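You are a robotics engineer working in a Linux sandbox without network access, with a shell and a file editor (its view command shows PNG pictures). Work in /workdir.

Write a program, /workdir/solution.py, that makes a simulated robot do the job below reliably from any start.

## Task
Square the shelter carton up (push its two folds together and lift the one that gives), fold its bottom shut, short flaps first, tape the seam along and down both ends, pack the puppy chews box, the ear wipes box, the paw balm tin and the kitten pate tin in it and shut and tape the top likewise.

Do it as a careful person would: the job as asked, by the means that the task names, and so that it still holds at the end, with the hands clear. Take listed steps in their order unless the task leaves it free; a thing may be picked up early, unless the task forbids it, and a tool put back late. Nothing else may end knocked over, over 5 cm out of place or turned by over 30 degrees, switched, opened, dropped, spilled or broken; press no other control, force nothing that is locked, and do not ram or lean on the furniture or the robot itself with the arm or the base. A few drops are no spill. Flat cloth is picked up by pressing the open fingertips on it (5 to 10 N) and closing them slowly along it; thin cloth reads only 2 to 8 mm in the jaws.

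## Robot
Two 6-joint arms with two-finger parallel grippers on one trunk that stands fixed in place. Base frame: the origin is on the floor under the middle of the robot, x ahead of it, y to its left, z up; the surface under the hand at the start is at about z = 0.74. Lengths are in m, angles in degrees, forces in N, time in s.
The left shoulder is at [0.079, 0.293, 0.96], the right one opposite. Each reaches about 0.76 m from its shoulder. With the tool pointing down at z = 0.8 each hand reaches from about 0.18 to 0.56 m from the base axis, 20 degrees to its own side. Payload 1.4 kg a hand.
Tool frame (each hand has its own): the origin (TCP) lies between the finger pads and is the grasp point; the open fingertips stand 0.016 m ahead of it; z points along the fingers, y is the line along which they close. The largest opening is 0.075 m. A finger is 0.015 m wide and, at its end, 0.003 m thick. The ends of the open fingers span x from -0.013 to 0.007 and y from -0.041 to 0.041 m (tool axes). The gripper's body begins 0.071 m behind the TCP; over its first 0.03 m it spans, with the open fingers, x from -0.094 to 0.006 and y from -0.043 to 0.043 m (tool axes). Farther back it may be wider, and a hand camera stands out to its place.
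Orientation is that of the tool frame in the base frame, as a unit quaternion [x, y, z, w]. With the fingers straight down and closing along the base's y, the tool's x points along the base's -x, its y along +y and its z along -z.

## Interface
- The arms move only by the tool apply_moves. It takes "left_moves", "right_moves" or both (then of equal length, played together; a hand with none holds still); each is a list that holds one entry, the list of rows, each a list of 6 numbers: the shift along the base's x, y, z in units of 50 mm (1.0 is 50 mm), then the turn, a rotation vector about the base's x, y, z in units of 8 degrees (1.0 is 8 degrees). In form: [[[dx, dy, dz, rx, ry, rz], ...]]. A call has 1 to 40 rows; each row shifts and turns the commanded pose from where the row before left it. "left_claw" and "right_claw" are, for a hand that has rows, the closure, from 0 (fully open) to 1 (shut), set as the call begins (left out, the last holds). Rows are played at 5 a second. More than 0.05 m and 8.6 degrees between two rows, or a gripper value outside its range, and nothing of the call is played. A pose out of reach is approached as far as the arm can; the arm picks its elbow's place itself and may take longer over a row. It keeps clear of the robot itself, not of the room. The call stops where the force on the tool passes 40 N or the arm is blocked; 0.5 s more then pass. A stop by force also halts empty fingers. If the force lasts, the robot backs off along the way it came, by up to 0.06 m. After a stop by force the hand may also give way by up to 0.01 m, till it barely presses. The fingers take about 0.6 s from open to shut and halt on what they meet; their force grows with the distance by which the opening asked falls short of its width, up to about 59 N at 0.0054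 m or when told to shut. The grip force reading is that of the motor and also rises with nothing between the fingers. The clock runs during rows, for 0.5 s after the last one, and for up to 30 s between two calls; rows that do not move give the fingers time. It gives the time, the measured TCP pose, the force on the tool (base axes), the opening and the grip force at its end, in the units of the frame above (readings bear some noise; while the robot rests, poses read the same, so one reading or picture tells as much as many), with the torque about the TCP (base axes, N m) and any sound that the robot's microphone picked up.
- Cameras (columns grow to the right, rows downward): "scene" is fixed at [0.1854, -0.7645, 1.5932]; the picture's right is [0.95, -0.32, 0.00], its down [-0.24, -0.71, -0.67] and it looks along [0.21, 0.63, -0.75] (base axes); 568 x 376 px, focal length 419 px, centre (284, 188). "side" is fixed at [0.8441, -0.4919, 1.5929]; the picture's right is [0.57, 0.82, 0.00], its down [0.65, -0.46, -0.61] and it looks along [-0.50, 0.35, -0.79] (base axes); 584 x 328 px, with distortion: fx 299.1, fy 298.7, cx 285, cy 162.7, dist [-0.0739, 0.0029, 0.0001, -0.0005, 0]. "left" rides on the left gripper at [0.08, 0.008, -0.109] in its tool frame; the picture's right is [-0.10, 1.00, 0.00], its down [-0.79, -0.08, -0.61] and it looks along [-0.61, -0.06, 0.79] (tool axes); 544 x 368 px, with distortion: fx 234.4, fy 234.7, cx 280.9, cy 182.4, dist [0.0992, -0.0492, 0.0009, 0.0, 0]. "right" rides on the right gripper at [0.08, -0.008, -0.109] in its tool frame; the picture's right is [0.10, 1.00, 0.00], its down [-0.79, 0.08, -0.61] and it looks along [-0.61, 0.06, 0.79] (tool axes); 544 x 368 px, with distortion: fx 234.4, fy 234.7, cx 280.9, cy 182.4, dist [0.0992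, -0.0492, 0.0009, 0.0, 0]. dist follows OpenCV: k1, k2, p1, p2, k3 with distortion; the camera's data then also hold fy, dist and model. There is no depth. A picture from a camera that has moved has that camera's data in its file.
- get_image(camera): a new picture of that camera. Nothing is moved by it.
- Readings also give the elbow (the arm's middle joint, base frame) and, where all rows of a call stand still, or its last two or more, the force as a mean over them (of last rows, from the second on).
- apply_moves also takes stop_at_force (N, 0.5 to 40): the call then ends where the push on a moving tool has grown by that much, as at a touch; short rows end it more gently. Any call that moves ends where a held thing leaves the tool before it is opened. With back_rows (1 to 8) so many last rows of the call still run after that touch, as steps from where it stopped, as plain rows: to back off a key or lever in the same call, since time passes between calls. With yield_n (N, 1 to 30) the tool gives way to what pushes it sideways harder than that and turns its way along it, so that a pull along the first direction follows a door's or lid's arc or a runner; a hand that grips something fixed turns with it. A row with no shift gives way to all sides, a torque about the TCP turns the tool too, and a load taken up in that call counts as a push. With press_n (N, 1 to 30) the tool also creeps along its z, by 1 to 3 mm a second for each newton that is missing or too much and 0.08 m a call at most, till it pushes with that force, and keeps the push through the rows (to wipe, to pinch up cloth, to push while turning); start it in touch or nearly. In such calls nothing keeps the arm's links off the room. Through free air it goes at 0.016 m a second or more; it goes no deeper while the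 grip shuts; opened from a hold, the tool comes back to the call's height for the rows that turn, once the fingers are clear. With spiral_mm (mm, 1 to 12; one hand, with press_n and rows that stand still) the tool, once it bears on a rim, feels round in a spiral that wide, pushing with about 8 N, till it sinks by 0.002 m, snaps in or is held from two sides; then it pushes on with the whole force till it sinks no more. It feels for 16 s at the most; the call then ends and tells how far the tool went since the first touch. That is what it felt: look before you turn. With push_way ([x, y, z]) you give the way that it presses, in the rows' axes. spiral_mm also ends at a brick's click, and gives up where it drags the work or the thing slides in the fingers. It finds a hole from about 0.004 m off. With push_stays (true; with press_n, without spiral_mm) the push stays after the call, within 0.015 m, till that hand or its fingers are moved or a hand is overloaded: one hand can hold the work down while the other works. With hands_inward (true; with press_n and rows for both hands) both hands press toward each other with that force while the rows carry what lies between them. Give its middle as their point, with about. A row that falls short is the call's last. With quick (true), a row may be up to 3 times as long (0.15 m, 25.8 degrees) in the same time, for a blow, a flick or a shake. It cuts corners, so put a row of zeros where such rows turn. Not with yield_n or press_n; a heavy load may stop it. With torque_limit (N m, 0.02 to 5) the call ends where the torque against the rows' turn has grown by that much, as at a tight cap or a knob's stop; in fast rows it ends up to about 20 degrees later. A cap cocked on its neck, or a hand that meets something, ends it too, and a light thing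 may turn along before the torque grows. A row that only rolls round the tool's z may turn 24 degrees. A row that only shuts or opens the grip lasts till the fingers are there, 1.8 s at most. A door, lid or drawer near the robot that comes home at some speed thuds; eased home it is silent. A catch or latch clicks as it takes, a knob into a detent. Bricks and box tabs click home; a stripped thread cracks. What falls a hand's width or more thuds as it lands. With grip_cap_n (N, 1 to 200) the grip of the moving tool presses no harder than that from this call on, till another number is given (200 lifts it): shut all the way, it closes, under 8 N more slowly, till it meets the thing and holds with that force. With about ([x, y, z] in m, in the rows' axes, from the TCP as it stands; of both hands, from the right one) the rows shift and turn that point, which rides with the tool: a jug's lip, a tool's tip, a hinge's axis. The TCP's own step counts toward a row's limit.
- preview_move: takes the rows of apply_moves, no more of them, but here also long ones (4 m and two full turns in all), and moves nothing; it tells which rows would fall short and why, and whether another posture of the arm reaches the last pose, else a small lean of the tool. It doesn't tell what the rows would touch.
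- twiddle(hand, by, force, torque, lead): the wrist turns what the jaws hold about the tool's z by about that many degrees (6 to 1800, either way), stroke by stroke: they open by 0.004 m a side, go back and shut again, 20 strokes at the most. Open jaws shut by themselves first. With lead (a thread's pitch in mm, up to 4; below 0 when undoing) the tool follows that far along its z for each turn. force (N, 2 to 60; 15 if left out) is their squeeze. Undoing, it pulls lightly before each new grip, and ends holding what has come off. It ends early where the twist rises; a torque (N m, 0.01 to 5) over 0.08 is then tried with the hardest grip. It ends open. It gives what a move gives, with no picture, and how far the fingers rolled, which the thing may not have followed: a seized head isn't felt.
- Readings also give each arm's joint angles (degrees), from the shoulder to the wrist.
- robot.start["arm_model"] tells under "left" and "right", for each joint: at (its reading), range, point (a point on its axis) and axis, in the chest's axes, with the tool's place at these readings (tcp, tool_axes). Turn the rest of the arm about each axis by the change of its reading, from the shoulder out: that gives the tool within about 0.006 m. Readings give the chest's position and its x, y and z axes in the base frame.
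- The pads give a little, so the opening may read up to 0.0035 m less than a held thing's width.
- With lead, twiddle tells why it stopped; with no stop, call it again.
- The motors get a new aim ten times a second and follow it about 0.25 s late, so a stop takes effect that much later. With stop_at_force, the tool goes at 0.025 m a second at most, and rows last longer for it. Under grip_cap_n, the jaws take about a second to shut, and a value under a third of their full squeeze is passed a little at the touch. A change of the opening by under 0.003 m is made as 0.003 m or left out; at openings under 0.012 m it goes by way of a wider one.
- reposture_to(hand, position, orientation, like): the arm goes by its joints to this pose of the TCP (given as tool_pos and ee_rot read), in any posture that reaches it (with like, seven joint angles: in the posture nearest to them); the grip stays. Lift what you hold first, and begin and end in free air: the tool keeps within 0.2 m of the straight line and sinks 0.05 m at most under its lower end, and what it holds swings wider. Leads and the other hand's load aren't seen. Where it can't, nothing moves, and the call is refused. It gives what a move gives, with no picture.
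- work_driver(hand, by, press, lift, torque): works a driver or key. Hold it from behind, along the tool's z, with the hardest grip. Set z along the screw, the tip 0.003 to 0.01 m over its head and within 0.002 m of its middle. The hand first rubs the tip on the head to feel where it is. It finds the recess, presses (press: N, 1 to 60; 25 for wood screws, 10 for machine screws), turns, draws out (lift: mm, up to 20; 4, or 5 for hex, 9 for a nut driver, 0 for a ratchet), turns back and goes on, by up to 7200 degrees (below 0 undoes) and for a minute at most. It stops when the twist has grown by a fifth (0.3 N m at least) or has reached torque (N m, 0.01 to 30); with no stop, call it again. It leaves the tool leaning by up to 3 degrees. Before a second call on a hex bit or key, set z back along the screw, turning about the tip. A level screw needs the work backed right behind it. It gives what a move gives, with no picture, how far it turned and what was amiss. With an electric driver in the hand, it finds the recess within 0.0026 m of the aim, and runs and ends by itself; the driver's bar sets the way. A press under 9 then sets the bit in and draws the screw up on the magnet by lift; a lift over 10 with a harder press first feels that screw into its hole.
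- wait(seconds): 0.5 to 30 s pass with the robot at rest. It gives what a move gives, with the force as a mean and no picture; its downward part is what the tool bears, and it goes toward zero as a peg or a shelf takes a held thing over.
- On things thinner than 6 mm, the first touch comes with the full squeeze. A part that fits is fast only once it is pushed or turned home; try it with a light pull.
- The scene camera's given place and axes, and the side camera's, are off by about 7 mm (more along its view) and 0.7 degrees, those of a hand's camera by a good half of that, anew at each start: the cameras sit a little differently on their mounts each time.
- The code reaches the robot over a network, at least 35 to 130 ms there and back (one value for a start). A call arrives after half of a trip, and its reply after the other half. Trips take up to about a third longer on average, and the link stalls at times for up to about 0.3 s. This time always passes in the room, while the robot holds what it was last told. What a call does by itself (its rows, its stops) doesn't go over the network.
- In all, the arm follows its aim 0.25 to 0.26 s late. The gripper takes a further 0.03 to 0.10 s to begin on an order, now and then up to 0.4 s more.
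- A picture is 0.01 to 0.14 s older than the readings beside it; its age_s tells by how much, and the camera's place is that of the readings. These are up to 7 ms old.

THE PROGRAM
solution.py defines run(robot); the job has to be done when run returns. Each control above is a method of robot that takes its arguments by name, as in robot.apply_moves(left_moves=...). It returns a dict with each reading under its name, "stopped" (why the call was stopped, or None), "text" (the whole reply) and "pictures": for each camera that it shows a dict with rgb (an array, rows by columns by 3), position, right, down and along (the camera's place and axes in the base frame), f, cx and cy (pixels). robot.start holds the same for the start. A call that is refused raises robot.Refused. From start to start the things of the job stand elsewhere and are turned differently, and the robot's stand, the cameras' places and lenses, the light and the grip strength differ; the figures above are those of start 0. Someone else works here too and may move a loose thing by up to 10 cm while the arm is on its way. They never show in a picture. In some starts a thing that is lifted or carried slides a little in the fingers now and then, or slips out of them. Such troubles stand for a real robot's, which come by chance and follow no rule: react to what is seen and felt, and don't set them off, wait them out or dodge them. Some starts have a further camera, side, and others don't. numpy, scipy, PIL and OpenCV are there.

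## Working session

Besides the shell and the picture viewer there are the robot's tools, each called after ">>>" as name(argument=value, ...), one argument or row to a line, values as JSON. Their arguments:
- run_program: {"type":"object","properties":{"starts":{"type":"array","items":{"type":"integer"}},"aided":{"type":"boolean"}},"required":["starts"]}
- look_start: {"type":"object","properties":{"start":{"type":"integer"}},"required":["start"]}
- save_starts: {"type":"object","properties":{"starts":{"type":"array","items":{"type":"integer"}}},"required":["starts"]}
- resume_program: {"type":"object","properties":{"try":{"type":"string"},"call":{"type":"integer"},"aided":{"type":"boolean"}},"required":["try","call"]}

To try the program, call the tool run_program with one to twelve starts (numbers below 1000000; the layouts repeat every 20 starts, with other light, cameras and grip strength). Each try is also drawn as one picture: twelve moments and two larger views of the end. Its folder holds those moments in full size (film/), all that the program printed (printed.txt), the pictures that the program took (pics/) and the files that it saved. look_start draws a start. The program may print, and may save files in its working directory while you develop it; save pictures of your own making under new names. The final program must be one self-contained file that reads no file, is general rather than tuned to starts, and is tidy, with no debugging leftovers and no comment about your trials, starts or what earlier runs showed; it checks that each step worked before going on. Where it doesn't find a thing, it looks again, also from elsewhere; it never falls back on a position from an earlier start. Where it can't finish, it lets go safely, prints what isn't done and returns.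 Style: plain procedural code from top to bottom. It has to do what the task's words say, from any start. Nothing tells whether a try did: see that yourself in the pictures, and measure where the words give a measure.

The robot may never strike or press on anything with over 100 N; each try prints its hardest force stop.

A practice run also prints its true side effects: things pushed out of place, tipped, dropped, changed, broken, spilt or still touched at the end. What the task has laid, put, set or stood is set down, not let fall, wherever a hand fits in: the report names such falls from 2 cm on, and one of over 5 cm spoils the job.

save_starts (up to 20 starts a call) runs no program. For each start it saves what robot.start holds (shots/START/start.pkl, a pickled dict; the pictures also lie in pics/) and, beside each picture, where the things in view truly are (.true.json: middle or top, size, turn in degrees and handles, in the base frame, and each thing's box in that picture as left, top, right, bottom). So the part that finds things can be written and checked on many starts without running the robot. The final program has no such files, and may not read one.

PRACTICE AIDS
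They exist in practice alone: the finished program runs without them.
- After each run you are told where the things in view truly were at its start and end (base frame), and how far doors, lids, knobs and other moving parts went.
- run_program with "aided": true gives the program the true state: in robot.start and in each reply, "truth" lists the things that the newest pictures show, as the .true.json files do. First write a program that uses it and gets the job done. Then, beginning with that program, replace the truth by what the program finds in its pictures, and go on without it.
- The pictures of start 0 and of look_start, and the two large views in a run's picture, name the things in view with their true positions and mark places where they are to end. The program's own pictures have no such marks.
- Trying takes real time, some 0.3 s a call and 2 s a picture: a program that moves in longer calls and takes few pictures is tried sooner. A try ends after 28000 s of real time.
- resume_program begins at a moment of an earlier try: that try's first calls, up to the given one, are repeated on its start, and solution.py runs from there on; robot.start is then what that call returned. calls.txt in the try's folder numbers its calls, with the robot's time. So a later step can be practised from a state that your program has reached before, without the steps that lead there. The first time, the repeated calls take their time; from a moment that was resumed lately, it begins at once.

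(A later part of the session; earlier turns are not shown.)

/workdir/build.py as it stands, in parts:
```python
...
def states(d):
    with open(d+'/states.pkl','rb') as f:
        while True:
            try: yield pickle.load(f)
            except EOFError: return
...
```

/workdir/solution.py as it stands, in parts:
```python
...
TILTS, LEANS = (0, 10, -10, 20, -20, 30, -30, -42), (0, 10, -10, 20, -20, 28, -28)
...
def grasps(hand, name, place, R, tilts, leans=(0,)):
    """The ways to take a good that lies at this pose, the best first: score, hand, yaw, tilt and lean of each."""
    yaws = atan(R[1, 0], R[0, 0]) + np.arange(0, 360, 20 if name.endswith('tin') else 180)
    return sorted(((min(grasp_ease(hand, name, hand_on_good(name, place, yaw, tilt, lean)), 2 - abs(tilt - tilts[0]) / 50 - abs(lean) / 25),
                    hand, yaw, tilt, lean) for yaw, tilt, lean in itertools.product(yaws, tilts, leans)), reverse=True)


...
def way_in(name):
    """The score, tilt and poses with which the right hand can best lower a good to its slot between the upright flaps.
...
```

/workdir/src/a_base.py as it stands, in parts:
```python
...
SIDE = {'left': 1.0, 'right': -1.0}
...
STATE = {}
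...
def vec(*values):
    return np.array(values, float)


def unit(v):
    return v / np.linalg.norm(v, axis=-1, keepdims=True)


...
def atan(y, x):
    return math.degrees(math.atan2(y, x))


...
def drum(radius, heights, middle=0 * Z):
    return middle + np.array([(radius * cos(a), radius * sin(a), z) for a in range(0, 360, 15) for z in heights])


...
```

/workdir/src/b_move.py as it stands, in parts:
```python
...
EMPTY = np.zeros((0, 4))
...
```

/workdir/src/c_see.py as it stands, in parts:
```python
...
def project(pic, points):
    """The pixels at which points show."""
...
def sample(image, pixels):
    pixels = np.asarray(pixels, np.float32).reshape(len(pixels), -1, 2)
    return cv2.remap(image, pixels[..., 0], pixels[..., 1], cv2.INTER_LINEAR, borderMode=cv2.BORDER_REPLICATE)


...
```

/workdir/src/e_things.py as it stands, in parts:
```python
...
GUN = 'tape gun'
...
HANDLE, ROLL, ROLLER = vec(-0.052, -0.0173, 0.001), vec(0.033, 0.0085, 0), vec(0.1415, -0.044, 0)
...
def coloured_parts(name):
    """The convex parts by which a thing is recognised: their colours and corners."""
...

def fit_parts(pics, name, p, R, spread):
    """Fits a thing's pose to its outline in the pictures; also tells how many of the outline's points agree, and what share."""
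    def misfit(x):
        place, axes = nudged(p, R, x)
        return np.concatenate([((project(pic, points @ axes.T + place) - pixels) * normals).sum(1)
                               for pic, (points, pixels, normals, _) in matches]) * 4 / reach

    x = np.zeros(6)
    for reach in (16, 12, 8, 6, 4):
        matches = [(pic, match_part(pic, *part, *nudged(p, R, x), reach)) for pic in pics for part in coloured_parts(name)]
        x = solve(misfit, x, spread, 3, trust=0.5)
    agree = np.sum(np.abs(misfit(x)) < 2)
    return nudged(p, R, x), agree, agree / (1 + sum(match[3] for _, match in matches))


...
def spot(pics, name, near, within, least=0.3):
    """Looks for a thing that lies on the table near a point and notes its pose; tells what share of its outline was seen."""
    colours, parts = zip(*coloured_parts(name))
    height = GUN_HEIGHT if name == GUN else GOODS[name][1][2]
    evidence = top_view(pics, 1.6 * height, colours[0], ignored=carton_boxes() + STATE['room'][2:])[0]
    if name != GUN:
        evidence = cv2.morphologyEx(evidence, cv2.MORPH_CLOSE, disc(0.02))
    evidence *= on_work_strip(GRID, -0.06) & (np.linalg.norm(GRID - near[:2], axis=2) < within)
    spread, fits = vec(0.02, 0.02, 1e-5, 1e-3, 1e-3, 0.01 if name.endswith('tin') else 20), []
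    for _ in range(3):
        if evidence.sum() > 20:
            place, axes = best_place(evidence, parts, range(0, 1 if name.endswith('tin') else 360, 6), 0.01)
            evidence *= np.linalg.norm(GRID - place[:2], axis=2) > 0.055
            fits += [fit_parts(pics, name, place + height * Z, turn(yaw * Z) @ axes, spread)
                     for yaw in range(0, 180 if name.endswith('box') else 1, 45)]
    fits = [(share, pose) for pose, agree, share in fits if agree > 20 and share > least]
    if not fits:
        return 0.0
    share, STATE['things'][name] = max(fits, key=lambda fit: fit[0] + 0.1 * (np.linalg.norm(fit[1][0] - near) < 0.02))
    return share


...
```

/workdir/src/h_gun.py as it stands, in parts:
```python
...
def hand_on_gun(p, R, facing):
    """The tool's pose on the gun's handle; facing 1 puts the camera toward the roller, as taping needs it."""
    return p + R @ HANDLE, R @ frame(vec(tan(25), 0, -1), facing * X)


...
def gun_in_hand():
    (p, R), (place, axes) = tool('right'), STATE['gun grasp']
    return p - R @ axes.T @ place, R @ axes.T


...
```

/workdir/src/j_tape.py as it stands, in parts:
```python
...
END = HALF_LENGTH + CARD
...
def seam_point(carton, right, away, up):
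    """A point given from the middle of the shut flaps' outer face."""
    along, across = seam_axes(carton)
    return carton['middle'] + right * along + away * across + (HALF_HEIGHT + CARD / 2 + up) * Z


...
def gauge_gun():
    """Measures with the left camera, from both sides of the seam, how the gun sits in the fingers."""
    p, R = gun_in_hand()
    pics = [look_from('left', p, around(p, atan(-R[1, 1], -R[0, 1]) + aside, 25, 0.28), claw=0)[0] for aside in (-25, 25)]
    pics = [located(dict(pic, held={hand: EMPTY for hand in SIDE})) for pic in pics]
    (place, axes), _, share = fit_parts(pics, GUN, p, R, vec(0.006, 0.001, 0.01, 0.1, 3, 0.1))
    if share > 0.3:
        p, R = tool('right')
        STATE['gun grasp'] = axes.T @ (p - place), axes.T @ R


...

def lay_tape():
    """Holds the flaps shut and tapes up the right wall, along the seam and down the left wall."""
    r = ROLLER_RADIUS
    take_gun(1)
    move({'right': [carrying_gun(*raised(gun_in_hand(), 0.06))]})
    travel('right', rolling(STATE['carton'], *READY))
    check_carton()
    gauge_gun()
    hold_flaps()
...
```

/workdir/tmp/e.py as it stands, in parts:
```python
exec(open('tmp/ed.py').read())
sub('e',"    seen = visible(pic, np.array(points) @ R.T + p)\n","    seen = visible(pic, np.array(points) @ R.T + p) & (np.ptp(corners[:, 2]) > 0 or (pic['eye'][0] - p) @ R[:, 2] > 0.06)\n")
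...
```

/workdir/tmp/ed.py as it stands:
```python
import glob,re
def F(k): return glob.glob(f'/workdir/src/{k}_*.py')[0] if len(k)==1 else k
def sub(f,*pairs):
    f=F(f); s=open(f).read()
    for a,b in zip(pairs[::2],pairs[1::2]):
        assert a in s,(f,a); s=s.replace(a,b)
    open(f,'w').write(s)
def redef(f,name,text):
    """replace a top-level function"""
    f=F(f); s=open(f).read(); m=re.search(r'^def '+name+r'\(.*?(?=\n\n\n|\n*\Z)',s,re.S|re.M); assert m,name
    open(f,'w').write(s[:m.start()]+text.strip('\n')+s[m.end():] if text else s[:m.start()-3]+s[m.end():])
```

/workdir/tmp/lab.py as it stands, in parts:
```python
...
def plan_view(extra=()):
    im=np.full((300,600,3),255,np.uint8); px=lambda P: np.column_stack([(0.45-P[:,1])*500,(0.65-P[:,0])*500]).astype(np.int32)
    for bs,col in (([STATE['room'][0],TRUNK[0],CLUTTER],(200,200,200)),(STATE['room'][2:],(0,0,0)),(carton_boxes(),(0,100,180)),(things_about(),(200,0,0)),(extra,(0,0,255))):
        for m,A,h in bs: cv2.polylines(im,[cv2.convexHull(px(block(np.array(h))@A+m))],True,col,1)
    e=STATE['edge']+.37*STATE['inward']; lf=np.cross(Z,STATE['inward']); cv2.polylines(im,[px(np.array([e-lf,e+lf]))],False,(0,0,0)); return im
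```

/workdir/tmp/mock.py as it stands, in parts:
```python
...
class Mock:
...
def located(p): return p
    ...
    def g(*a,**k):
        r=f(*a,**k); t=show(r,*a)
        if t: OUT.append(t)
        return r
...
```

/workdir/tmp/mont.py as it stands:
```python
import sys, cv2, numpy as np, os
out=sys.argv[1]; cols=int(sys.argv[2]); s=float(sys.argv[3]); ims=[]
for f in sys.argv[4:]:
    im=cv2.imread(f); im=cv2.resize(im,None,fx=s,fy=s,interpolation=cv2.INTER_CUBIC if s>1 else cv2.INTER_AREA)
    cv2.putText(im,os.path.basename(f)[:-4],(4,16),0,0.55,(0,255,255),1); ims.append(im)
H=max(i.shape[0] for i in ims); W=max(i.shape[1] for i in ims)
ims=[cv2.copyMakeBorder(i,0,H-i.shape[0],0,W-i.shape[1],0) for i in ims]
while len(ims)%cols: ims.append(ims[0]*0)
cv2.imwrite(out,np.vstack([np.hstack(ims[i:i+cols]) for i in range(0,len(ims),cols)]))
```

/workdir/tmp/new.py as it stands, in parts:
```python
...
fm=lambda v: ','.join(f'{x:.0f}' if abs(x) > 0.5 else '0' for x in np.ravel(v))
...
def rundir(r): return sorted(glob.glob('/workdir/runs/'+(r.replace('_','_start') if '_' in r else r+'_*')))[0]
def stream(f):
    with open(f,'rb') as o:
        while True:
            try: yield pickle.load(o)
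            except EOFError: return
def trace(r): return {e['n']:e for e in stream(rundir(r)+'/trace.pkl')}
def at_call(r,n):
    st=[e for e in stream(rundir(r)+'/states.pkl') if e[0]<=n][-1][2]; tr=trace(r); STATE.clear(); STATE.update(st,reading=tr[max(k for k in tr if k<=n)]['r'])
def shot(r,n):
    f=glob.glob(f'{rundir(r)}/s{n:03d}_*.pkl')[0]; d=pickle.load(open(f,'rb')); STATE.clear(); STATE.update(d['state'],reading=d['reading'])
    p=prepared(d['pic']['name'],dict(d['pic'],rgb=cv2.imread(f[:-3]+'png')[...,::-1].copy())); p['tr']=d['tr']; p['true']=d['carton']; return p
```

```bash
cd /workdir && for r in 073_start10 073_start26 071_start7; do awk '/## 18/,/## 19/' runs/$r/log.txt | grep "^[0-9]* carry" | sed -n '1p;2p;6p;11p' | cut -c1-110; done; grep -B8 -A3 "^329 " runs/073_start28/log.txt | cut -c1-250; python3 - <<'E'
exec(open('tmp/new.py').read())
for t in trace('073_28'):
    if t['n'] in (327,328,329): print(t['n'],{k:v for k,v in t['r'].items() if k in('stopped','right_gripper_width','right_grip_force','right_joint angles')},{k:v for k,v in t['k'].items() if 'moves' not in k}, [x['centre'] for x in t['r']['truth'] if 'chews' in x['name']])
E
```

```text
382 carry |l 408,-60,835 F-1,11,0 |r 389,-281,838 F-2,-9,-3 | C 404,-169,792 y-4 p90 r0 s89 b90,90,90,90 t46,4
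383 carry |l 408,-60,838 F1,10,-1 |r 389,-281,840 F-1,-8,-3 | C 404,-169,793 y-4 p90 r0 s89 b90,90,90,90 t46,4
395 carry |l 405,-55,836 F1,8,-4 |r 389,-277,840 F-2,-8,-2 | C 401,-165,794 y-4 p89 r0 s89 b90,90,90,90 t44,45
408 carry |l 392,-62,838 F0,11,0 |r 388,-285,842 F-1,-9,-2 | C 396,-173,793 y-0 p90 r1 s89 b90,90,90,90 t43,45
412 carry |l 338,-56,836 F0,10,1 |r 324,-283,837 F-1,-11,1 | C 336,-167,792 y-1 p90 r0 s89 b90,90,90,90 t46,48
413 carry |l 339,-55,837 F1,8,-2 |r 323,-283,840 F-1,-9,-2 | C 335,-167,794 y-2 p90 r1 s89 b90,90,90,90 t46,48
417 carry |l 313,-76,837 F0,9,1 |r 356,-300,840 F0,-9,-2 | C 340,-185,794 y13 p90 r1 s89 b90,90,90,90 t46,48,8
422 carry |l 289,-107,836 F-7,16,10 |r 395,-308,836 F6,-11,3 | C 346,-204,792 y30 p90 r-0 s89 b90,90,90,90 t46
429 carry |l 490,-57,834 F2,8,-1 |r 448,-278,834 F-2,-8,-2 | C 473,-173,792 y-9 p90 r-0 s89 b90,90,90,90 t47,4
430 carry |l 489,-57,836 F4,7,-3 |r 446,-277,835 F-1,-8,-1 | C 471,-173,793 y-10 p90 r-0 s89 b90,90,90,90 t47,
434 carry |l 456,-60,835 F-2,10,0 |r 505,-279,836 F2,-9,0 | C 474,-178,792 y9 p90 r0 s89 b90,90,90,90 t47,48,8
439 carry |l 419,-84,835 F-10,13,8 |r 560,-264,829 F5,-8,0 | C 485,-187,792 y36 p90 r-0 s89 b90,90,90,90 t47,4
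321 shift_good |l 380,180,755 F-2,0,1
322 release |l 380,180,755 F-1,0,0 w55
323 shift_good |l 379,180,813 F0,0,-1 | C 348,-169,792 y-1 p90 r-0 s89 b90,90,90,90 t1,1,0,0
324 travel |l 249,566,1048 F0,0,0
325 travel |r 220,49,809 F0,0,0 w73
## spot chews 0.89 err -3,1 a0
327 pick |r 195,58,761 F4,1,6
328 pick |r 194,57,761 F-1,-1,1 w61
329 pick |r 213,53,797 F0,-1,0
##    !329 pick stopped: stopped in row 3 (right hand): the held thing left the tool; 
##    329 SLIPPED puppy chews box
330 release |r 212,52,796 F0,-1,0 w63Traceback (most recent call last):
  File "<stdin>", line 3, in <module>
TypeError: 'int' object is not subscriptable
```

```bash
cd /workdir && grep -n "^def " tmp/new.py | cut -c1-150; sed -n '/^def at_call/,/^def /p' tmp/new.py; cat > tmp/t1.py <<'E'
exec(open('/workdir/tmp/lab.py').read())
at_call('073_21',469)
print({k:(fm(v[0][:2]*1000),round(atan(v[1][1,0],v[1][0,0]))) for k,v in STATE['things'].items()}, [(fm(b[0][:2]*1000),fm(np.array(b[2])*1000)) for b in STATE['room'][2:]])
n='ear wipes box'; print(way_in(n)[:2])
for h in SIDE: print([(round(g[0],1),*g[1:2],fm(g[2:])) for g in grasps(h,n,*STATE['things'][n],TILTS,LEANS)[:4]])
cv2.imwrite('tmp/m.png',plan_view())
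E
python3 tmp/t1.py; awk '/## 13/,0' runs/073_start21/log.txt | cut -c1-120
```

```text
5:def load_start(s): return pickle.load(open(f'/workdir/shots/{s}/start.pkl','rb'))
6:def start_truth(s):
12:def fresh(st):
15:def old_shot(f):
17:def rundir(r): return sorted(glob.glob('/workdir/runs/'+(r.replace('_','_start') if '_' in r else r+'_*')))[0]
18:def stream(f):
23:def trace(r): return {e['n']:e for e in stream(rundir(r)+'/trace.pkl')}
24:def at_call(r,n):
26:def shot(r,n):
def at_call(r,n):
    st=[e for e in stream(rundir(r)+'/states.pkl') if e[0]<=n][-1][2]; tr=trace(r); STATE.clear(); STATE.update(st,reading=tr[max(k for k in tr if k<=n)]['r'])
def shot(r,n):
{'ear wipes box': ('561,81', 45), 'kitten pate tin': ('340,-460', 170), 'tape gun': ('80,-579', -19), 'paw balm tin': ('440,100', -20)} [('578,178', '30,26,85'), ('740,218', '58,101,85')]
(np.float64(0.5714267546242526), -18)
[(1.2, 'left', '45,-20,-10'), (np.float64(1.2), 'left', '45,-20,0'), (1.0, 'left', '45,-10,-20'), (1.0, 'left', '45,-30,-10')]
[(0.9, 'right', '225,0,28'), (0.9, 'right', '45,0,-28'), (0.7, 'right', '225,-10,28'), (0.7, 'right', '45,-10,-28')]
## 13 pack the ear wipes box @457 t1032
458 travel |r 240,-570,1055 F0,-1,-1 | C 382,-129,793 y-1 p90 r-0 s90 b90,90,90,90 t1,1,-2,0
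459 travel |l 548,116,874 F-1,0,0 w75 | C 382,-129,793 y-1 p90 r0 s90 b90,90,90,90 t1,1,-2,0
## spot wipes 0.95 err -2,2 a0
461 travel |l 463,97,811 F2,-1,-1 w70 | C 382,-129,792 y-1 p90 r0 s90 b90,90,90,90 t1,1,-2,0
## spot balm 0.71 err -3,1 a0
463 pick |l 465,96,758 F-2,1,0
464 pick |l 465,96,757 F1,0,0 w51
465 pick |l 464,97,800 F0,-1,-2
   465 pick balm left 340,0,0 True
466 travel |l 439,98,800 F3,-1,-2
467 shift_good |l 438,98,759 F1,0,-1
468 release |l 439,98,759 F0,1,0 w62
469 shift_good |l 439,98,815 F0,0,0
## FAIL @469 NoPosture('no way to move the ear wipes box') bring_within_reach:1266<pack:1281<attempt:1976
```

View /workdir/tmp/m.png

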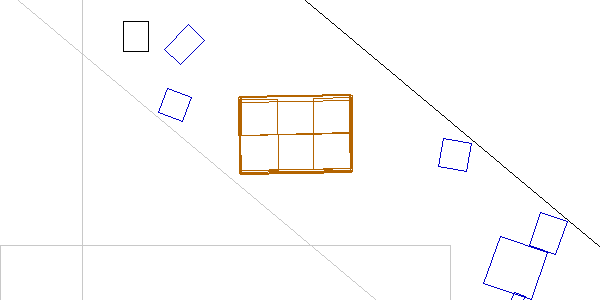

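```bash
cd /workdir && ls runs/073_start17 | grep -E "s3(0[5-9]|1[0-2])"; ls runs/073_start14 | grep -E "s07[01]"; python3 tmp/mont.py tmp/m.png 2 1 runs/073_start17/s310_left.png runs/073_start14/s071_scene.png; cat tmp/ov.py | cut -c1-250; sed -n '/^def shot/,$p' tmp/new.py | cut -c1-250
```

```text
s308_left.pkl
s308_left.png
s310_left.pkl
s310_left.png
s312_left.pkl
s312_left.png
s071_scene.pkl
s071_scene.png
"""ov.py RUN n n ..: pictures with the right arm's balls"""
exec(open('/workdir/tmp/new.py').read())
ims=[]
for n in sys.argv[2:]:
    pic=shot(sys.argv[1],int(n)); im=pic['rgb'][...,::-1].copy(); m=np.zeros(im.shape[:2],np.uint8)
    for b in body('right',*tool('right')):
        d=(b[:3]-pic['eye'][0])@pic['eye'][1][:,2]
        if d>0.05: cv2.circle(m,tuple(project(pic,b[:3]).astype(int).tolist()),int(round(b[3]*pic['f']/d)),1,-1)
    im=(255*(im/255)**.7).astype(np.uint8); cv2.drawContours(im,cv2.findContours(m,cv2.RETR_EXTERNAL,1)[0],-1,(0,0,255),1)
    u,v=project(pic,tool('right')[0]+.1*Z).astype(int); ims.append(cv2.resize(cv2.copyMakeBorder(im,300,300,300,300,0)[v+170:v+430,u+170:u+430],(390,390),interpolation=cv2.INTER_CUBIC))
cv2.imwrite('/workdir/tmp/m.png',np.hstack(ims))
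def shot(r,n):
    f=glob.glob(f'{rundir(r)}/s{n:03d}_*.pkl')[0]; d=pickle.load(open(f,'rb')); STATE.clear(); STATE.update(d['state'],reading=d['reading'])
    p=prepared(d['pic']['name'],dict(d['pic'],rgb=cv2.imread(f[:-3]+'png')[...,::-1].copy())); p['tr']=d['tr']; p['true']=d['carton']; return p
```

View /workdir/tmp/m.png

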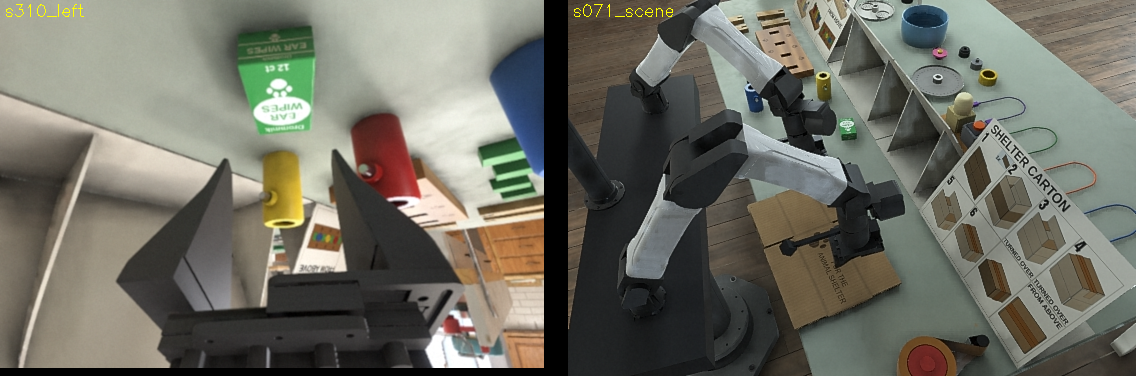

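```bash
cd /workdir && sed -n '/^def prepared/,/^def project/p;/^def colour_mask/,/^def best_place/p;/^def match_outline/,/^def outline_misfit/p' src/c_see.py src/d_survey.py
```

```text
def prepared(name, raw):
    """A picture with its colour channels, its camera's true pose and the arms' places at that moment."""
    pic = dict(raw, name=name)
    logs = np.log(cv2.GaussianBlur(raw['rgb'].astype(np.float32), (0, 0), 0.6) + 3)
    warm, pic['light'] = logs[..., 0] - logs[..., 2], logs.mean(2)
    counts, edges = np.histogram(warm[pic['light'] > 4.2], np.arange(-0.2, 0.34, 0.01))
    pic['warm'] = warm - np.float32(edges[np.convolve(counts, np.ones(5), 'same').argmax()] + 0.005)
    pic['green'] = logs[..., 1] - (logs[..., 0] + logs[..., 2]) / 2
    pic['told'] = np.array(raw['position']), np.column_stack([raw['right'], raw['down'], raw['along']])
    pic['joints'] = {hand: joints_for(hand, *read_pose(hand, STATE['reading'])) for hand in SIDE}
    pic['widths'] = {hand: opening(hand) for hand in SIDE}
    pic['held'] = dict(STATE['held'])
    return located(pic)


def located(pic):
    """The picture with the camera and the arms where the present calibration puts them."""
    name, (place, axes) = pic['name'], pic['told']
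    tools = {hand: true_pose(hand, pic['joints'][hand]) for hand in SIDE}
    if name in SIDE:
        p, R = chain(name, pic['joints'][name])[:2]
        place, axes = tools[name][0] + tools[name][1] @ R.T @ (place - p), tools[name][1] @ R.T @ axes
    balls = [part for hand in SIDE
             for part in (arm_balls(hand, *tools[hand], pic['widths'][hand]), placed(pic['held'][hand], *tools[hand]))]
    return dict(pic, eye=nudged(place, axes, STATE['mounts'][name]), balls=np.vstack(balls))


def photograph(*names):
    return [prepared(name, STATE['robot'].get_image(camera=name)['pictures'][name]) for name in names]


def fixed_cameras():
    return [name for name in STATE['mounts'] if name not in SIDE]


def project(pic, points):
def colour_mask(pic, colour, pale=False):
    """Where a picture shows a colour; with pale, also where gloss or shade has washed it out."""
    warm, green = pic['warm'], pic['green']
    if colour == 'card':
        return (np.abs(warm - 0.53) < 0.1) & (green > 0.02) & (green < 0.14)
    if colour == 'table':
        return (np.abs(warm) < 0.13) & (green > 0.025) & (green < 0.14) & (pic['light'] > 3.9)
    if colour == 'any':
        return (np.abs(warm) > 0.25) | (np.abs(green - 0.05) > 0.15)
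    if colour == 'red':
        return (warm > 0.6) & (green < -0.22 * warm)
    if colour == 'amber':
        return (warm > 0.8) & (green > 0.12 * warm)
    if colour == 'orange':
        glaring = (pic['rgb'][..., 0] > 244) & (warm > (0.3 if pale else 0.42)) & (np.abs(green) < 0.32 * warm)
        return glaring | (warm > (0.3 if pale else 0.68)) & (green > -0.12 * warm) & (green < 0.12 * warm - 0.025 * pale)
    if colour == 'purple':
        return (green < (-0.09 if pale else -0.18)) & (warm < 0.3 * green + 0.15 * pale) & (warm > 1.6 * green - 0.1 * pale)
    if colour == 'green':
        return (green > 0.24) & (warm < 0.3 * green) & (warm > -0.8 * green)
    return (warm < (-0.25 if pale else -0.4)) & (np.abs(green) < -0.2 * warm)


def top_view(pics, height, *colours, ignored=()):
    """Maps of a level plane: for each colour the share of the pictures that show it there, then how many see the place.

    Lines of sight that meet one of the ignored boxes do not count."""
    points = np.column_stack([GRID.reshape(-1, 2), np.full(GRID[..., 0].size, TABLE + height)])
    seen, votes = np.zeros(len(points), np.float32), np.zeros((len(colours), len(points)), np.float32)
    for pic in pics:
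        shown = visible(pic, points)
        if ignored:
            shown[shown] = np.isinf(box_hits(pic['eye'][0], points[shown] - pic['eye'][0], boxes(*ignored)))
        seen += shown
        columns, rows = project(pic, points[shown]).round().astype(int).T
        for vote, colour in zip(votes, colours):
            vote[shown] += colour_mask(pic, colour)[rows, columns]
    return [plan.reshape(GRID.shape[:2]) for plan in (*(votes / np.maximum(seen, 1)), seen)]


def disc(radius):
    return cv2.getStructuringElement(cv2.MORPH_ELLIPSE, (2 * round(radius / CELL) + 1,) * 2)


def viewing(eye, target, up):
    """The tool pose at which the hand's camera stands at eye and sees target clear of the fingers."""
    R = frame(target - eye, up) @ turn(20 * Y)
    return eye - R @ [0.08, 0, -0.109], R


# ---------------------------------------------------------------- carton model

HALF_LENGTH, HALF_WIDTH, HALF_HEIGHT, FLAP, CARD = 0.11, 0.075, 0.0505, 0.076, 0.0035
FRONT, BACK, LEFT, RIGHT = range(4)


def panels(carton):
    """The walls and flaps as boxes. The carton's x runs along the seam, y to its top, z to its back wall."""
    shear = carton['shear']
    slant, outward = vec(cos(shear), 0, sin(shear)), vec(sin(shear), 0, -cos(shear))
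    walls = [(-HALF_WIDTH * slant, X, -Z, HALF_LENGTH, HALF_HEIGHT, 0.0013),
             (HALF_WIDTH * slant, X, Z, HALF_LENGTH, HALF_HEIGHT, 0.0013),
             (-HALF_LENGTH * X, slant, -outward, HALF_WIDTH, HALF_HEIGHT - CARD, 0.004),
             (HALF_LENGTH * X, slant, outward, HALF_WIDTH, HALF_HEIGHT - CARD, 0.004)]
    parts = []
    for (middle, run, out, length, height, inset), bottom, top in zip(walls, carton['bottom'], carton['top']):
        parts.append((middle + CARD / 2 * out, (run, Y, out), (length + 0.001, height, CARD / 2)))
        for up, fold in ((-Y, bottom), (Y, top)):
            along, face = cos(fold) * up - sin(fold) * out, cos(fold) * out + sin(fold) * up
            parts.append((middle + height * up + FLAP / 2 * along + CARD / 2 * out, (run, along, face),
                          (length - inset, FLAP / 2, CARD / 2)))
    middles, axes, halves = boxes(*parts)
    return [middles @ carton['axes'].T + carton['middle'], axes @ carton['axes'].T, halves]


def rim_marks():
    """Marks on the rims of the panels: the panel, the place in its half sizes and the axis that the rim runs along."""
    marks = []
    for panel, side, face in itertools.product(range(12), (-1, 1), (-1, 1)):
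        marks += [(panel, s, side, face, 0) for s in np.linspace(-0.9, 0.9, 24 if panel < 6 else 16)]
        marks += [(panel, side, s, face, 1) for s in np.linspace(-0.9, 0.9, 9)]
    return np.array(marks)


MARKS = rim_marks()


def mark_points(shape, marks):
    panel = marks[:, 0].astype(int)
    return shape[0][panel] + np.einsum('nk,nkj->nj', marks[:, 1:4] * shape[2][panel], shape[1][panel])


def outline(pic, shape):
    """The marks that lie on the carton's outline in this picture, with their pixels and outward normals."""
    marks = MARKS[visible(pic, mark_points(shape, MARKS))]
    points, panel = mark_points(shape, marks), marks[:, 0].astype(int)
    pixels = project(pic, points)
    if not len(marks):
        return marks, pixels, pixels
    run = project(pic, points + 0.001 * shape[1][panel, marks[:, 4].astype(int)]) - pixels
    normals = unit(run[:, ::-1] * [1, -1] + 1e-9)
    normals *= np.sign(((pixels - project(pic, 0.99 * points + 0.01 * shape[0][panel])) * normals).sum(1))[:, None]
    free = np.ones(len(marks), bool)
    for beyond in (0.2, 2.0, 4.0):
        free &= np.isinf(box_hits(pic['eye'][0], rays(pic, pixels + beyond * normals), shape))
    return marks[free], pixels[free], normals[free]


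def match_outline(pic, shape, reach):
def match_outline(pic, shape, reach):
    """Like outline, but with the pixels, within reach, at which the card's colour really ends."""
    """Like outline, but with the pixels, within reach, at which the card's colour really ends."""
    marks, pixels, normals = outline(pic, shape)
    marks, pixels, normals = outline(pic, shape)
    if not len(marks):
    if not len(marks):
        return marks, pixels, normals
        return marks, pixels, normals
    steps = np.arange(-reach - 3, reach + 3.1, 0.5)
    steps = np.arange(-reach - 3, reach + 3.1, 0.5)
    warm = sample(pic['warm'], pixels[:, None] + steps[:, None] * normals[:, None]) - 0.53
    warm = sample(pic['warm'], pixels[:, None] + steps[:, None] * normals[:, None]) - 0.53
    inner, here, after, outer = warm[:, :-12], warm[:, 6:-6], warm[:, 7:-5], warm[:, 12:]
    inner, here, after, outer = warm[:, :-12], warm[:, 6:-6], warm[:, 7:-5], warm[:, 12:]
    level = (inner + outer) / 2
    level = (inner + outer) / 2
    crosses = (here >= level) & (after < level) & (np.abs(inner) < 0.15) & (outer < -0.3)
    crosses = (here >= level) & (after < level) & (np.abs(inner) < 0.15) & (outer < -0.3)
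    places = steps[6:-6] + 0.5 * (here - level) / np.maximum(here - after, 1e-6)
    places = steps[6:-6] + 0.5 * (here - level) / np.maximum(here - after, 1e-6)
    nearest = np.where(crosses, np.abs(places), np.inf).argmin(1)
    nearest = np.where(crosses, np.abs(places), np.inf).argmin(1)
    found = crosses.any(1)
    found = crosses.any(1)
    return marks[found], (pixels + places[np.arange(len(marks)), nearest, None] * normals)[found], normals[found]
    return marks[found], (pixels + places[np.arange(len(marks)), nearest, None] * normals)[found], normals[found]




def outline_misfit(pic, shape, match):
def outline_misfit(pic, shape, match):
    marks, pixels, normals = match
    return ((project(pic, mark_points(shape, marks)) - pixels) * normals).sum(1)


def shifted(carton, change):
    """The carton shifted on the table and turned about its middle."""
    return dict(carton, middle=carton['middle'] + [change[0], change[1], 0], axes=turn(change[2] * Z) @ carton['axes'])


# ---------------------------------------------------------------- first look and calibration

def best_place(evidence, parts, yaws, rim):
```

```bash
cd /workdir && awk '/## 9 /,/bare 4/' runs/073_start21/log.txt | grep -v "travel" | cut -c1-130 | sed -n '8,58p' | sed 's/ b90.*//; s/lay_tape//; s/##   *//' | grep -v heard; ls runs/073_start21 | grep -E "s25[0-9].*png"
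```

```text
209 hold_flaps |l 312,-88,946 F0,-1,4 | C 366,-162,867 y35 p-90 r0 s90 b59,62,88,88 t0,1,0,0
210 hold_flaps |l 310,-87,933 F1,-1,8 w56 | C 366,-161,866 y35 p-90 r-0 s90 b77,79,89,89 t0,1,0,0
211 hold_flaps |l 309,-86,921 F-2,1,17 w37 | C 366,-161,866 y35 p-90 r-0 s90
   *212 hold_flaps tape slid -1,8,-8
212 hold_flaps |l 307,-87,920 F-2,4,21 w31 | C 367,-160,866 y35 p-90 r-0 s90
213  |l 307,-87,920 F-3,4,22 |r 483,-298,1048 F2,-2,-3
roller 138,-52 err -3,-4,-3 true -3,-11,-2 trim 0,0,0 felt 0,0,0
214  |l 308,-88,919 F-4,8,22 |r 477,-289,1048 F5,-7,-4
roller 126,-52 err 9,-1,-3 true 8,-9,-3 trim 0,0,0 felt 0,0,0
215  |l 308,-88,919 F-5,8,20 |r 478,-293,1086 F3,-5,-5 | C 367,-160,866 y35 p-90 r0 s90
roller 126,-10 err 9,-6,-6 true 7,-13,-5 trim 0,0,0 felt 6,0,0
216  |l 308,-88,919 F-5,8,22 |r 482,-291,1091 F3,-6,-4
roller 126,-10 err 9,-2,-1 true 7,-10,0 trim 0,5,5 felt 6,0,0
217  |l 308,-87,919 F-4,5,22 |r 488,-293,1096 F1,0,-3 | C 367,-160,866 y35 p-90 r-0 s90
roller 128,-8 err 5,4,1 true 5,-3,3 trim 0,5,5 felt 6,0,0
218  |l 308,-87,919 F-3,4,22 |r 486,-291,1117 F-1,0,-4
roller 126,12 err 5,4,2 true 4,-3,4 trim 0,5,5 felt 6,0,0
219  |l 308,-87,919 F-4,4,23 |r 473,-273,1120 F0,-1,-5
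roller 104,16 err 3,3,2 true 4,-5,2 trim 0,5,5 felt 6,0,0
220  |l 308,-88,919 F-3,5,24 |r 470,-274,1112 F0,-1,0 | C 367,-160,866 y35 p-90 r0 s90
roller 104,12 err 4,-1,-2 true 3,-11,0 trim 0,5,5 felt 6,0,0
221  |l 308,-88,919 F-2,4,21 |r 433,-221,1116 F0,-2,4
roller 50,12 err 13,3,-1 true 12,-10,1 trim 0,5,5 felt 6,0,-2
222  |l 307,-88,919 F-2,4,22 |r 429,-218,1117 F0,-1,4
roller 50,12 err 8,2,-1 true 8,-9,1 trim -5,3,5 felt 6,0,-2
223  |l 307,-88,919 F-2,4,22 |r 390,-165,1119 F0,-1,5
roller 0,12 err 10,3,0 true 9,-9,1 trim -5,3,5 felt 6,0,-2
224  |l 309,-91,940 F0,0,0
225  |l 261,-26,983 F1,-1,0 | C 367,-160,866 y35 p-90 r-0 s90
227  |r 289,-25,1104 F0,0,5
roller -70,12 err 2,4,4 true 0,-11,3 trim -5,3,5 felt 0,0,-2
229  |l 373,-76,919 F0,2,16 | C 367,-160,866 y35 p-90 r0 s90
230  |l 373,-76,919 F-1,-1,15 |r 253,21,1090 F1,-1,4 | C 367,-161,866 y35 p-90 r0 s90
roller -108,12 err 6,0,6 true 4,-13,3 trim -5,3,5 felt 0,0,-2
231  |l 373,-76,919 F0,1,16 |r 243,39,1077 F1,-1,-5 | C 367,-160,866 y35 p-90 r-0 s90
roller -108,12 err -34,4,-20 true -36,-11,-23 trim -10,3,5 felt 0,0,-2
232  |l 373,-76,919 F0,0,16 |r 244,32,1075 F-2,1,-4
roller -108,12 err -32,0,-24 true -36,-16,-27 trim 0,-1,5 felt 0,0,-2
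233  |l 373,-76,919 F0,-1,15 |r 253,25,1087 F-1,2,-2 | C 367,-161,866 y35 p-90 r-0 s90
roller -108,14 err -11,9,-8 true -16,-7,-12 trim 9,-1,5 felt 0,0,-2
234  |l 373,-76,919 F-1,1,16 |r 253,14,1096 F-2,2,-3
roller -108,14 err -3,5,0 true -7,-12,-3 trim 18,-8,10 felt 0,0,-2
s254_right.png
s256_left.png
s257_scene.png
s259_right.png
```

```bash
cd /workdir && cat tmp/gg.py | cut -c1-220; cat > tmp/go.py <<'E'
"""go.py RUN from to: true minus believed gun pose along the calls"""
exec(open('/workdir/tmp/new.py').read())
def gun_off(p, R, t):
    c, h = R.T @ (t['centre'] - p), R.T @ (t['handles'][0] - p)
    return vec(c[0], c[1], h[2], c[2], c[2] + (c[2] - h[2]) * 0.1415 / (c[0] - h[0])) * 1000
if __name__=='__main__':
  r=sys.argv[1]; tr=trace(r); S={e[0]:e[2] for e in stream(rundir(r)+'/states.pkl')}
  for n in range(int(sys.argv[2]),int(sys.argv[3])):
    if n in tr and n in S:
        STATE.clear(); STATE.update(S[n],reading=tr[n]['r']); t=[x for x in tr[n]['r']['truth'] if 'gun' in x['name']]
        if t and STATE['load']: STATE['gun grasp']=hand_on_gun(0*Z,np.eye(3),1); print(n,fm(gun_off(*gun_in_hand(),t[0])),end=' | ')
  print(t, {h:(STATE['arms'][h]['offsets'].round(1)) for h in SIDE})
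E
python3 tmp/go.py 073_21 194 250
```

```text
"""gg.py RUN...: all gauge pictures; pictures of those named in SHOW"""
exec(open('/workdir/tmp/new.py').read())
def gun_off(p, R, t):
    c, h = R.T @ (t['centre'] - p), R.T @ (t['handles'][0] - p)
    return vec(c[0], c[2], c[2] + (c[2] - h[2]) * 0.1415 / (c[0] - h[0])) * 1000
ims=[]
for d in sorted(sum((glob.glob(f'/workdir/runs/{r}*') for r in sys.argv[1:]),[])):
  r=d.split('/')[-1].replace('start','')
  for n in [int(l.split('gauge')[0].split()[-1]) for l in open(d+'/sum.txt') if 'gauge' in l]:
    pic=shot(r,n); pic=pic if pic['name']=='left' else shot(r,n-1); t=pic['tr']['red tape gun']; p,R=gun_in_hand(); pic=located(dict(pic, held={hand: EMPTY for hand in SIDE}))
    f=fit_parts([pic], GUN, p, R, vec(0.006, 0.001, 0.01, 0.1, 3, 0.1)); e=pic['true']['middle']-STATE['carton']['middle']
    print(f'{r}:{n}',fm(gun_off(p,R,t)),'>',fm(gun_off(*f[0],t)),f'{f[2]:.2f}/{f[1]} C{e@R[:,2]*1000:.0f} v{fm(100*R.T@unit(pic["eye"][0]-p-R@ROLL))}',end=' | ')
    if f'{r}:{n}' in os.environ.get('SHOW',''):
        u,v=project(pic,p).astype(int); im=pic['rgb'][...,::-1].copy()
        for _,P in coloured_parts(GUN): cv2.polylines(im,[cv2.convexHull(project(pic,P@f[0][1].T+f[0][0]).round().astype(np.int32))],True,(0,255,0),1)
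        ims.append(cv2.copyMakeBorder(im,300,300,300,300,0)[v+180:v+420,u+130:u+470])
if ims: cv2.imwrite('/workdir/tmp/m.png',np.hstack(ims))
200 5,6,-2,3,11 | 201 4,4,-4,2,10 | 202 -1,-1,6,8,11 | 204 -1,-1,7,8,10 | 206 -1,-1,7,8,10 | 208 -1,-1,7,8,10 | 209 -1,-1,7,8,10 | 210 -1,-1,7,8,10 | 211 -1,-1,7,8,10 | 212 -1,-2,7,9,12 | 213 -1,0,7,9,11 | 214 0,-2,8,10,13 | 215 -1,-2,9,10,12 | 216 -1,-2,9,11,13 | 217 -1,0,8,9,11 | 218 -1,-1,7,9,12 | 219 0,1,9,10,12 | 220 -1,-1,8,11,14 | 221 -1,-1,9,11,16 | 222 -1,-1,9,11,14 | 223 0,-1,9,11,14 | 224 0,-1,9,11,14 | 225 0,-1,8,11,16 | 226 1,-1,8,11,16 | 227 1,-3,9,11,15 | 228 1,-2,9,11,15 | 229 1,-2,9,11,15 | 230 1,-4,9,10,12 | 231 2,-4,9,11,13 | 232 2,-6,9,11,15 | 233 1,-6,9,12,15 | 234 0,-6,9,12,16 | 235 0,-5,10,12,16 | 236 2,-4,8,11,15 | 237 2,-5,8,10,14 | 238 2,-4,7,10,13 | 239 2,-5,8,10,13 | 240 1,-7,10,13,17 | 241 1,-5,9,12,15 | 242 3,-4,7,10,15 | 243 3,-4,7,10,15 | 244 3,-4,7,10,15 | 245 1,-5,10,12,15 | 247 4,5,-2,4,13 | 248 5,6,-1,4,14 | 249 3,5,-2,4,12 | [{'name': 'red tape gun', 'centre': [0.084, -0.576, 0.771], 'size': [0.307, 0.125, 0.058], 'yaw': -20.0, 'tilt': 3, 'foot_top_z': [0.734, 0.808], 'handles': [[-0.01, -0.561, 0.766]]}] {'left': array([-0.2,  0.8,  0.6,  1. , -0. ,  0.8]), 'right': array([-0.2,  0.2,  0.3, -2. ,  0.4, -3.5])}
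```

```bash
cd /workdir && cat > tmp/t1.py <<'E'
exec(open('/workdir/tmp/new.py').read())
ims=[]
for r,n in (('073_21',205),('073_21',207),('073_10',447),('073_10',449)):
    pic=shot(r,n); p,R=gun_in_hand(); u,v=project(pic,p+R@[.03,0,0]).astype(int); im=(255*(pic['rgb'][...,::-1]/255)**.8).astype(np.uint8)
    ims.append(cv2.resize(cv2.copyMakeBorder(im,300,300,300,300,0)[v+180:v+420,u+225:u+375],None,fx=2,fy=2,interpolation=cv2.INTER_CUBIC))
cv2.imwrite('tmp/m.png',np.hstack(ims))
E
python3 tmp/t1.py
```

```text
(no output)
```

View /workdir/tmp/m.png

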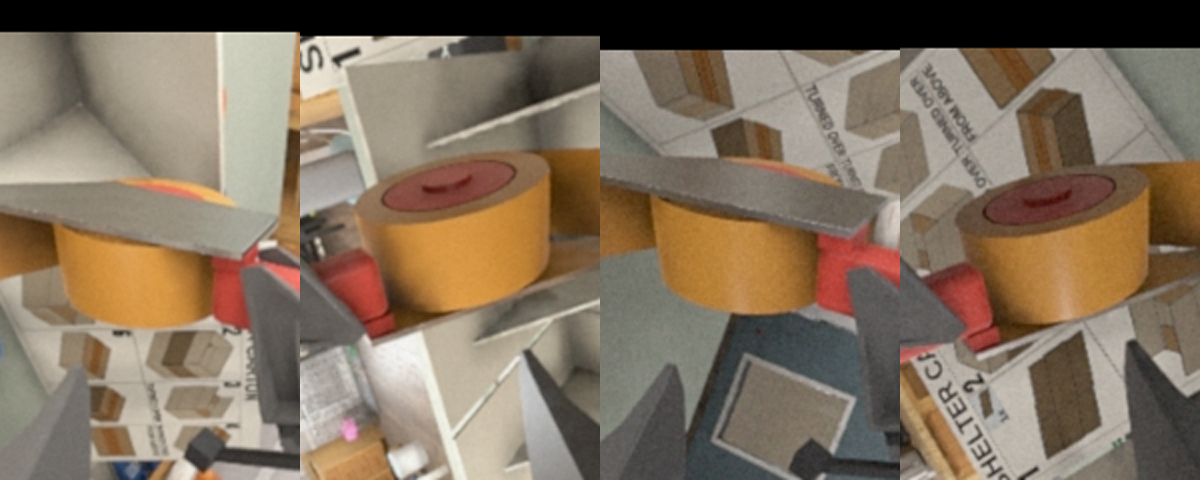

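```bash
cd /workdir && cat > tmp/t1.py <<'E'
exec(open('/workdir/tmp/new.py').read())
ims=[]
for r,n in (('073_21',205),('073_21',207),('073_10',447),('073_10',449)):
    pic=shot(r,n); p,R=gun_in_hand(); u,v=project(pic,p+R@[.08,0,0]).astype(int); im=(255*(pic['rgb'][...,::-1]/255)**.8).astype(np.uint8)
    im=cv2.resize(cv2.copyMakeBorder(im,300,300,300,300,0)[v+235:v+365,u+170:u+430],None,fx=2,fy=2,interpolation=cv2.INTER_CUBIC)
    if r=='073_10':
      for P in (drum(.054,(-.024,.024),ROLL),drum(.012,(-.024,.024),ROLLER)[::3]):
        for q in project(pic,P@R.T+p): cv2.circle(im,tuple(np.round((q-[u-130,v-65])*2+.5).astype(int).tolist()),1,(0,255,0),-1)
    ims.append(im)
cv2.imwrite('tmp/m.png',np.vstack([np.hstack(ims[:2]),np.hstack(ims[2:])]))
E
python3 tmp/t1.py
```

```text
(no output)
```

View /workdir/tmp/m.png

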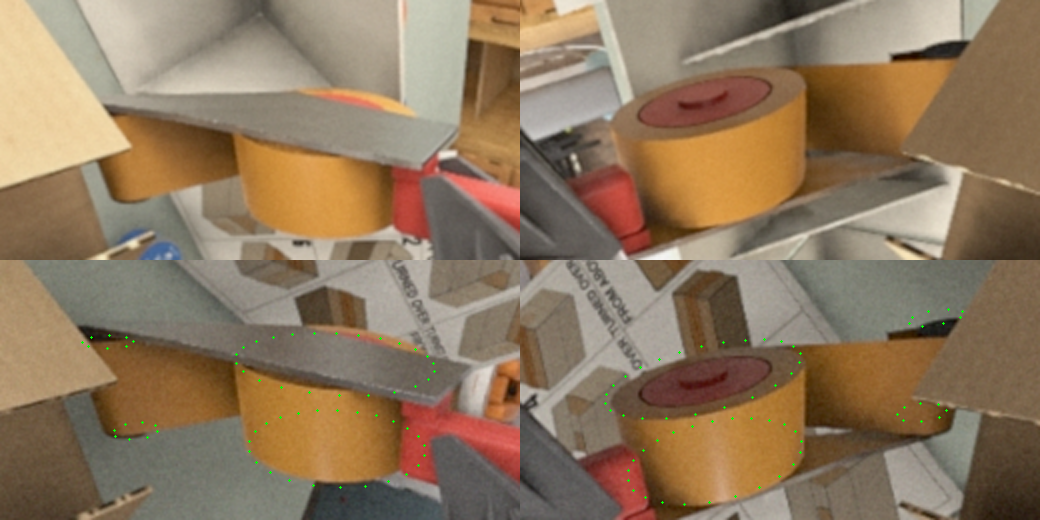

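```bash
cd /workdir && python3 - <<'E'
exec(open('tmp/ed.py').read())
sub('e',"def fit_parts(pics, name, p, R, spread):","def fit_parts(pics, parts, p, R, spread):",
"for pic in pics for part in coloured_parts(name)]","for pic in pics for part in parts]",
"fits += [fit_parts(pics, name, place","fits += [fit_parts(pics, coloured_parts(name), place")
sub('j',"fit_parts(pics, GUN, p, R,","fit_parts(pics, coloured_parts(GUN), p, R,")
E
cat > tmp/gg.py <<'E'
"""gg.py RUN...: all gauge pictures"""
exec(open('/workdir/tmp/new.py').read())
def gun_off(p, R, t):
    c, h = R.T @ (t['centre'] - p), R.T @ (t['handles'][0] - p)
    return vec(c[0], c[2], c[2] + (c[2] - h[2]) * 0.1415 / (c[0] - h[0])) * 1000
hub,handle=coloured_parts(GUN); SP=('amber',np.array([(x,y,z) for x,y in ((.07,-.0475),(.135,-.0555)) for z in (.008,.024)]))
ROLLP=('amber',drum(.051,(.008,.024),ROLL))
for d in sorted(sum((glob.glob(f'/workdir/runs/{r}*') for r in sys.argv[1:]),[])):
  r=d.split('/')[-1].replace('start','')
  for n in [int(l.split('gauge')[0].split()[-1]) for l in open(d+'/sum.txt') if 'gauge' in l]:
    pics=[shot(r,n-2),shot(r,n)]; pic=pics[1]; t=pic['tr']['red tape gun']; p,R=gun_in_hand(); pics=[located(dict(q, held={hand: EMPTY for hand in SIDE})) for q in pics]
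    e=[fm((seam_point(pic['true'],s,0,0)-seam_point(STATE['carton'],s,0,0))@R[:,2]*1000) for s in (END,-END)]
    o=[]
    for parts,sp in (([hub,handle],vec(.006,.001,.01,.1,3,.1)),([hub,handle,SP],vec(.006,.004,.015,.1,3,1)),([hub,SP],vec(.006,.004,.015,.1,3,1)),([SP],vec(.0001,.004,.015,.1,3,.1))):
        f=fit_parts(pics,parts,p,R,sp); o.append(f'{fm(gun_off(*f[0],t))} {f[1]}')
    print(f'{r}:{n} C',*e,'|',fm(gun_off(p,R,t)),'>',' | '.join(o))
E
python3 tmp/gg.py 073
```

```text
073_10:169 C -4 -1 | -1,-2,-6 > -1,-1,-1 141 | -1,-1,-1 164 | -7,2,3 87 | -1,9,4 14
073_10:449 C -3 -2 | -1,-5,-8 > -1,-2,-1 139 | -1,-1,1 153 | -8,1,3 78 | -1,-11,-8 15
073_15:189 C 1 1 | 1,2,-1 > -1,3,3 133 | -1,3,4 143 | -9,6,8 84 | 2,20,12 15
073_17:169 C 0 0 | -4,0,-3 > 3,4,3 158 | 3,4,3 171 | -4,8,7 87 | -4,-3,-1 14
073_21:207 C 1 -5 | -1,8,10 > -1,5,5 98 | -1,5,6 99 | -6,7,10 55 | -1,15,20 18
073_21:272 C 1 -3 | 3,10,14 > 0,2,8 99 | 0,2,8 100 | -6,6,9 44 | 2,16,29 12
073_21:337 C 1 -4 | 0,13,21 > 0,3,9 89 | 0,3,10 99 | -7,8,12 60 | 2,34,33 24
073_26:177 C 0 -1 | 2,1,-3 > 2,4,3 135 | 2,5,4 143 | -5,9,8 85 | 2,-2,-2 9
073_26:447 C -1 -2 | 5,-3,-8 > 2,3,2 143 | 2,3,2 145 | -7,8,8 82 | 5,-9,-8 8
073_28:179 C 1 -3 | -1,-6,-7 > 0,4,5 157 | 0,4,5 163 | -6,8,9 81 | 0,-5,0 10
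```

```bash
cd /workdir && cat > tmp/t1.py <<'E'
exec(open('/workdir/tmp/new.py').read())
for r,n in (('073_21',205),('073_21',207),('073_10',447),('073_10',449),('073_15',189),('073_26',177),('073_28',177),('073_17',169)):
    pic=shot(r,n); p,R=gun_in_hand(); q=project(pic,np.array([(.1,-.051,z) for z in (.005,.04)])@R.T+p)
    print(r,n,[sample(pic[c],q).ravel().round(2).tolist() for c in ('warm','green')])
E
python3 tmp/t1.py | sed 's/\([0-9]\.[0-9][0-9]\)[0-9]*/\1/g'; grep -n amber src/*.py | cut -c1-170
```

```text
073_21 205 [[1.15, 0.07], [0.15, 0.02]]
073_21 207 [[1.24, 0.15], [0.17, 0.02]]
073_10 447 [[1.07, 0.02], [0.12, 0.05]]
073_10 449 [[1.27, 0.02], [0.20, 0.07]]
073_15 189 [[1.25, 0.10], [0.18, 0.02]]
073_26 177 [[1.22, 0.07], [0.18, 0.02]]
073_28 177 [[0.98, 0.02], [0.10, 0.07]]
073_17 169 [[1.26, 0.00], [0.18, 0.05]]
src/c_see.py:112:    if colour == 'amber':
```

```bash
cd /workdir && python3 - <<'E'
exec(open('tmp/ed.py').read())
sub('c',"return (warm > 0.8) & (green > 0.12 * warm)","return (warm > 0.7) & (green > 0)")
E
python3 tmp/gg.py 073; cat > tmp/t1.py <<'E'
exec(open('/workdir/tmp/new.py').read())
# triangulate the free edge of the tape: per view, z of the edge for assumed y
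exec(open('/workdir/tmp/go.py').read().split("if __name__")[0])
for r,N in (('073_21',207),('073_21',337),('073_10',169),('073_10',449),('073_15',189),('073_26',177),('073_26',447),('073_28',179),('073_17',169)):
  o=[]
  for n in (N-2,N):
    pic=shot(r,n); p,R=gun_in_hand(); zs=np.arange(0.005,.06,.0002); g=gun_off(p,R,pic['tr']['red tape gun'])
    for x,y in ((.09,-.05),(.12,-.0535)):
        w=sample(pic['warm'],project(pic,np.array([(x,y,z) for z in zs])@R.T+p)).ravel(); k=np.where(w>.7)[0]
        o.append(zs[k[-1]]*1000-np.interp(x,(0,.1415),g[3:]) if len(k) else np.nan)
    o.append(100*unit(pic['eye'][0]-p)@R[:,2])
  print(r,N,np.round(o,1))
E
python3 tmp/t1.py
```

```text
073_10:169 C -4 -1 | -1,-2,-6 > -1,-1,-1 141 | -1,-1,-1 157 | -5,0,2 77 | 0,-11,-6 9
073_10:449 C -3 -2 | -1,-5,-8 > -1,-2,-1 139 | -1,-1,0 146 | -7,0,2 64 | 0,-16,-9 12
073_15:189 C 1 1 | 1,2,-1 > -1,3,3 133 | -1,3,3 141 | -7,5,8 78 | 2,-8,-4 11
073_17:169 C 0 0 | -4,0,-3 > 3,4,3 158 | 3,4,2 168 | -3,7,6 79 | -3,-10,-3 16
073_21:207 C 1 -5 | -1,8,10 > -1,5,5 98 | -1,5,6 97 | -6,7,10 56 | -1,16,19 11
073_21:272 C 1 -3 | 3,10,14 > 0,2,8 99 | 0,2,8 98 | -5,5,9 54 | 3,18,25 6
073_21:337 C 1 -4 | 0,13,21 > 0,3,9 89 | 0,3,9 100 | -7,8,12 64 | 1,33,35 26
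073_26:177 C 0 -1 | 2,1,-3 > 2,4,3 135 | 2,4,3 146 | -3,8,6 80 | 3,-9,-3 13
073_26:447 C -1 -2 | 5,-3,-8 > 2,3,2 143 | 2,3,2 148 | -4,6,6 80 | 5,-10,-8 11
073_28:179 C 1 -3 | -1,-6,-7 > 0,4,5 157 | 0,4,5 165 | -5,7,9 71 | 0,-9,-1 8
073_21 207 [  9.   23.4 -40.1  31.   28.1  39. ]
073_21 337 [  7.7  21.6 -40.2  29.3  26.2  39.3]
073_10 169 [ 12.3  23.6 -36.9  36.7  32.6  39.5]
073_10 449 [ 11.9  22.8 -37.1  36.4  32.9  38.7]
073_15 189 [  7.   18.5 -37.3  33.   29.5  39.1]
073_26 177 [  7.   19.1 -38.7  33.4  28.5  39.6]
073_26 447 [  nan  19.5 -39.5  34.2  31.1  40. ]
073_28 179 [  nan  20.6 -38.   34.5  28.2  39.7]
073_17 169 [  9.9  22.6 -38.   29.5  24.6  38.3]
```

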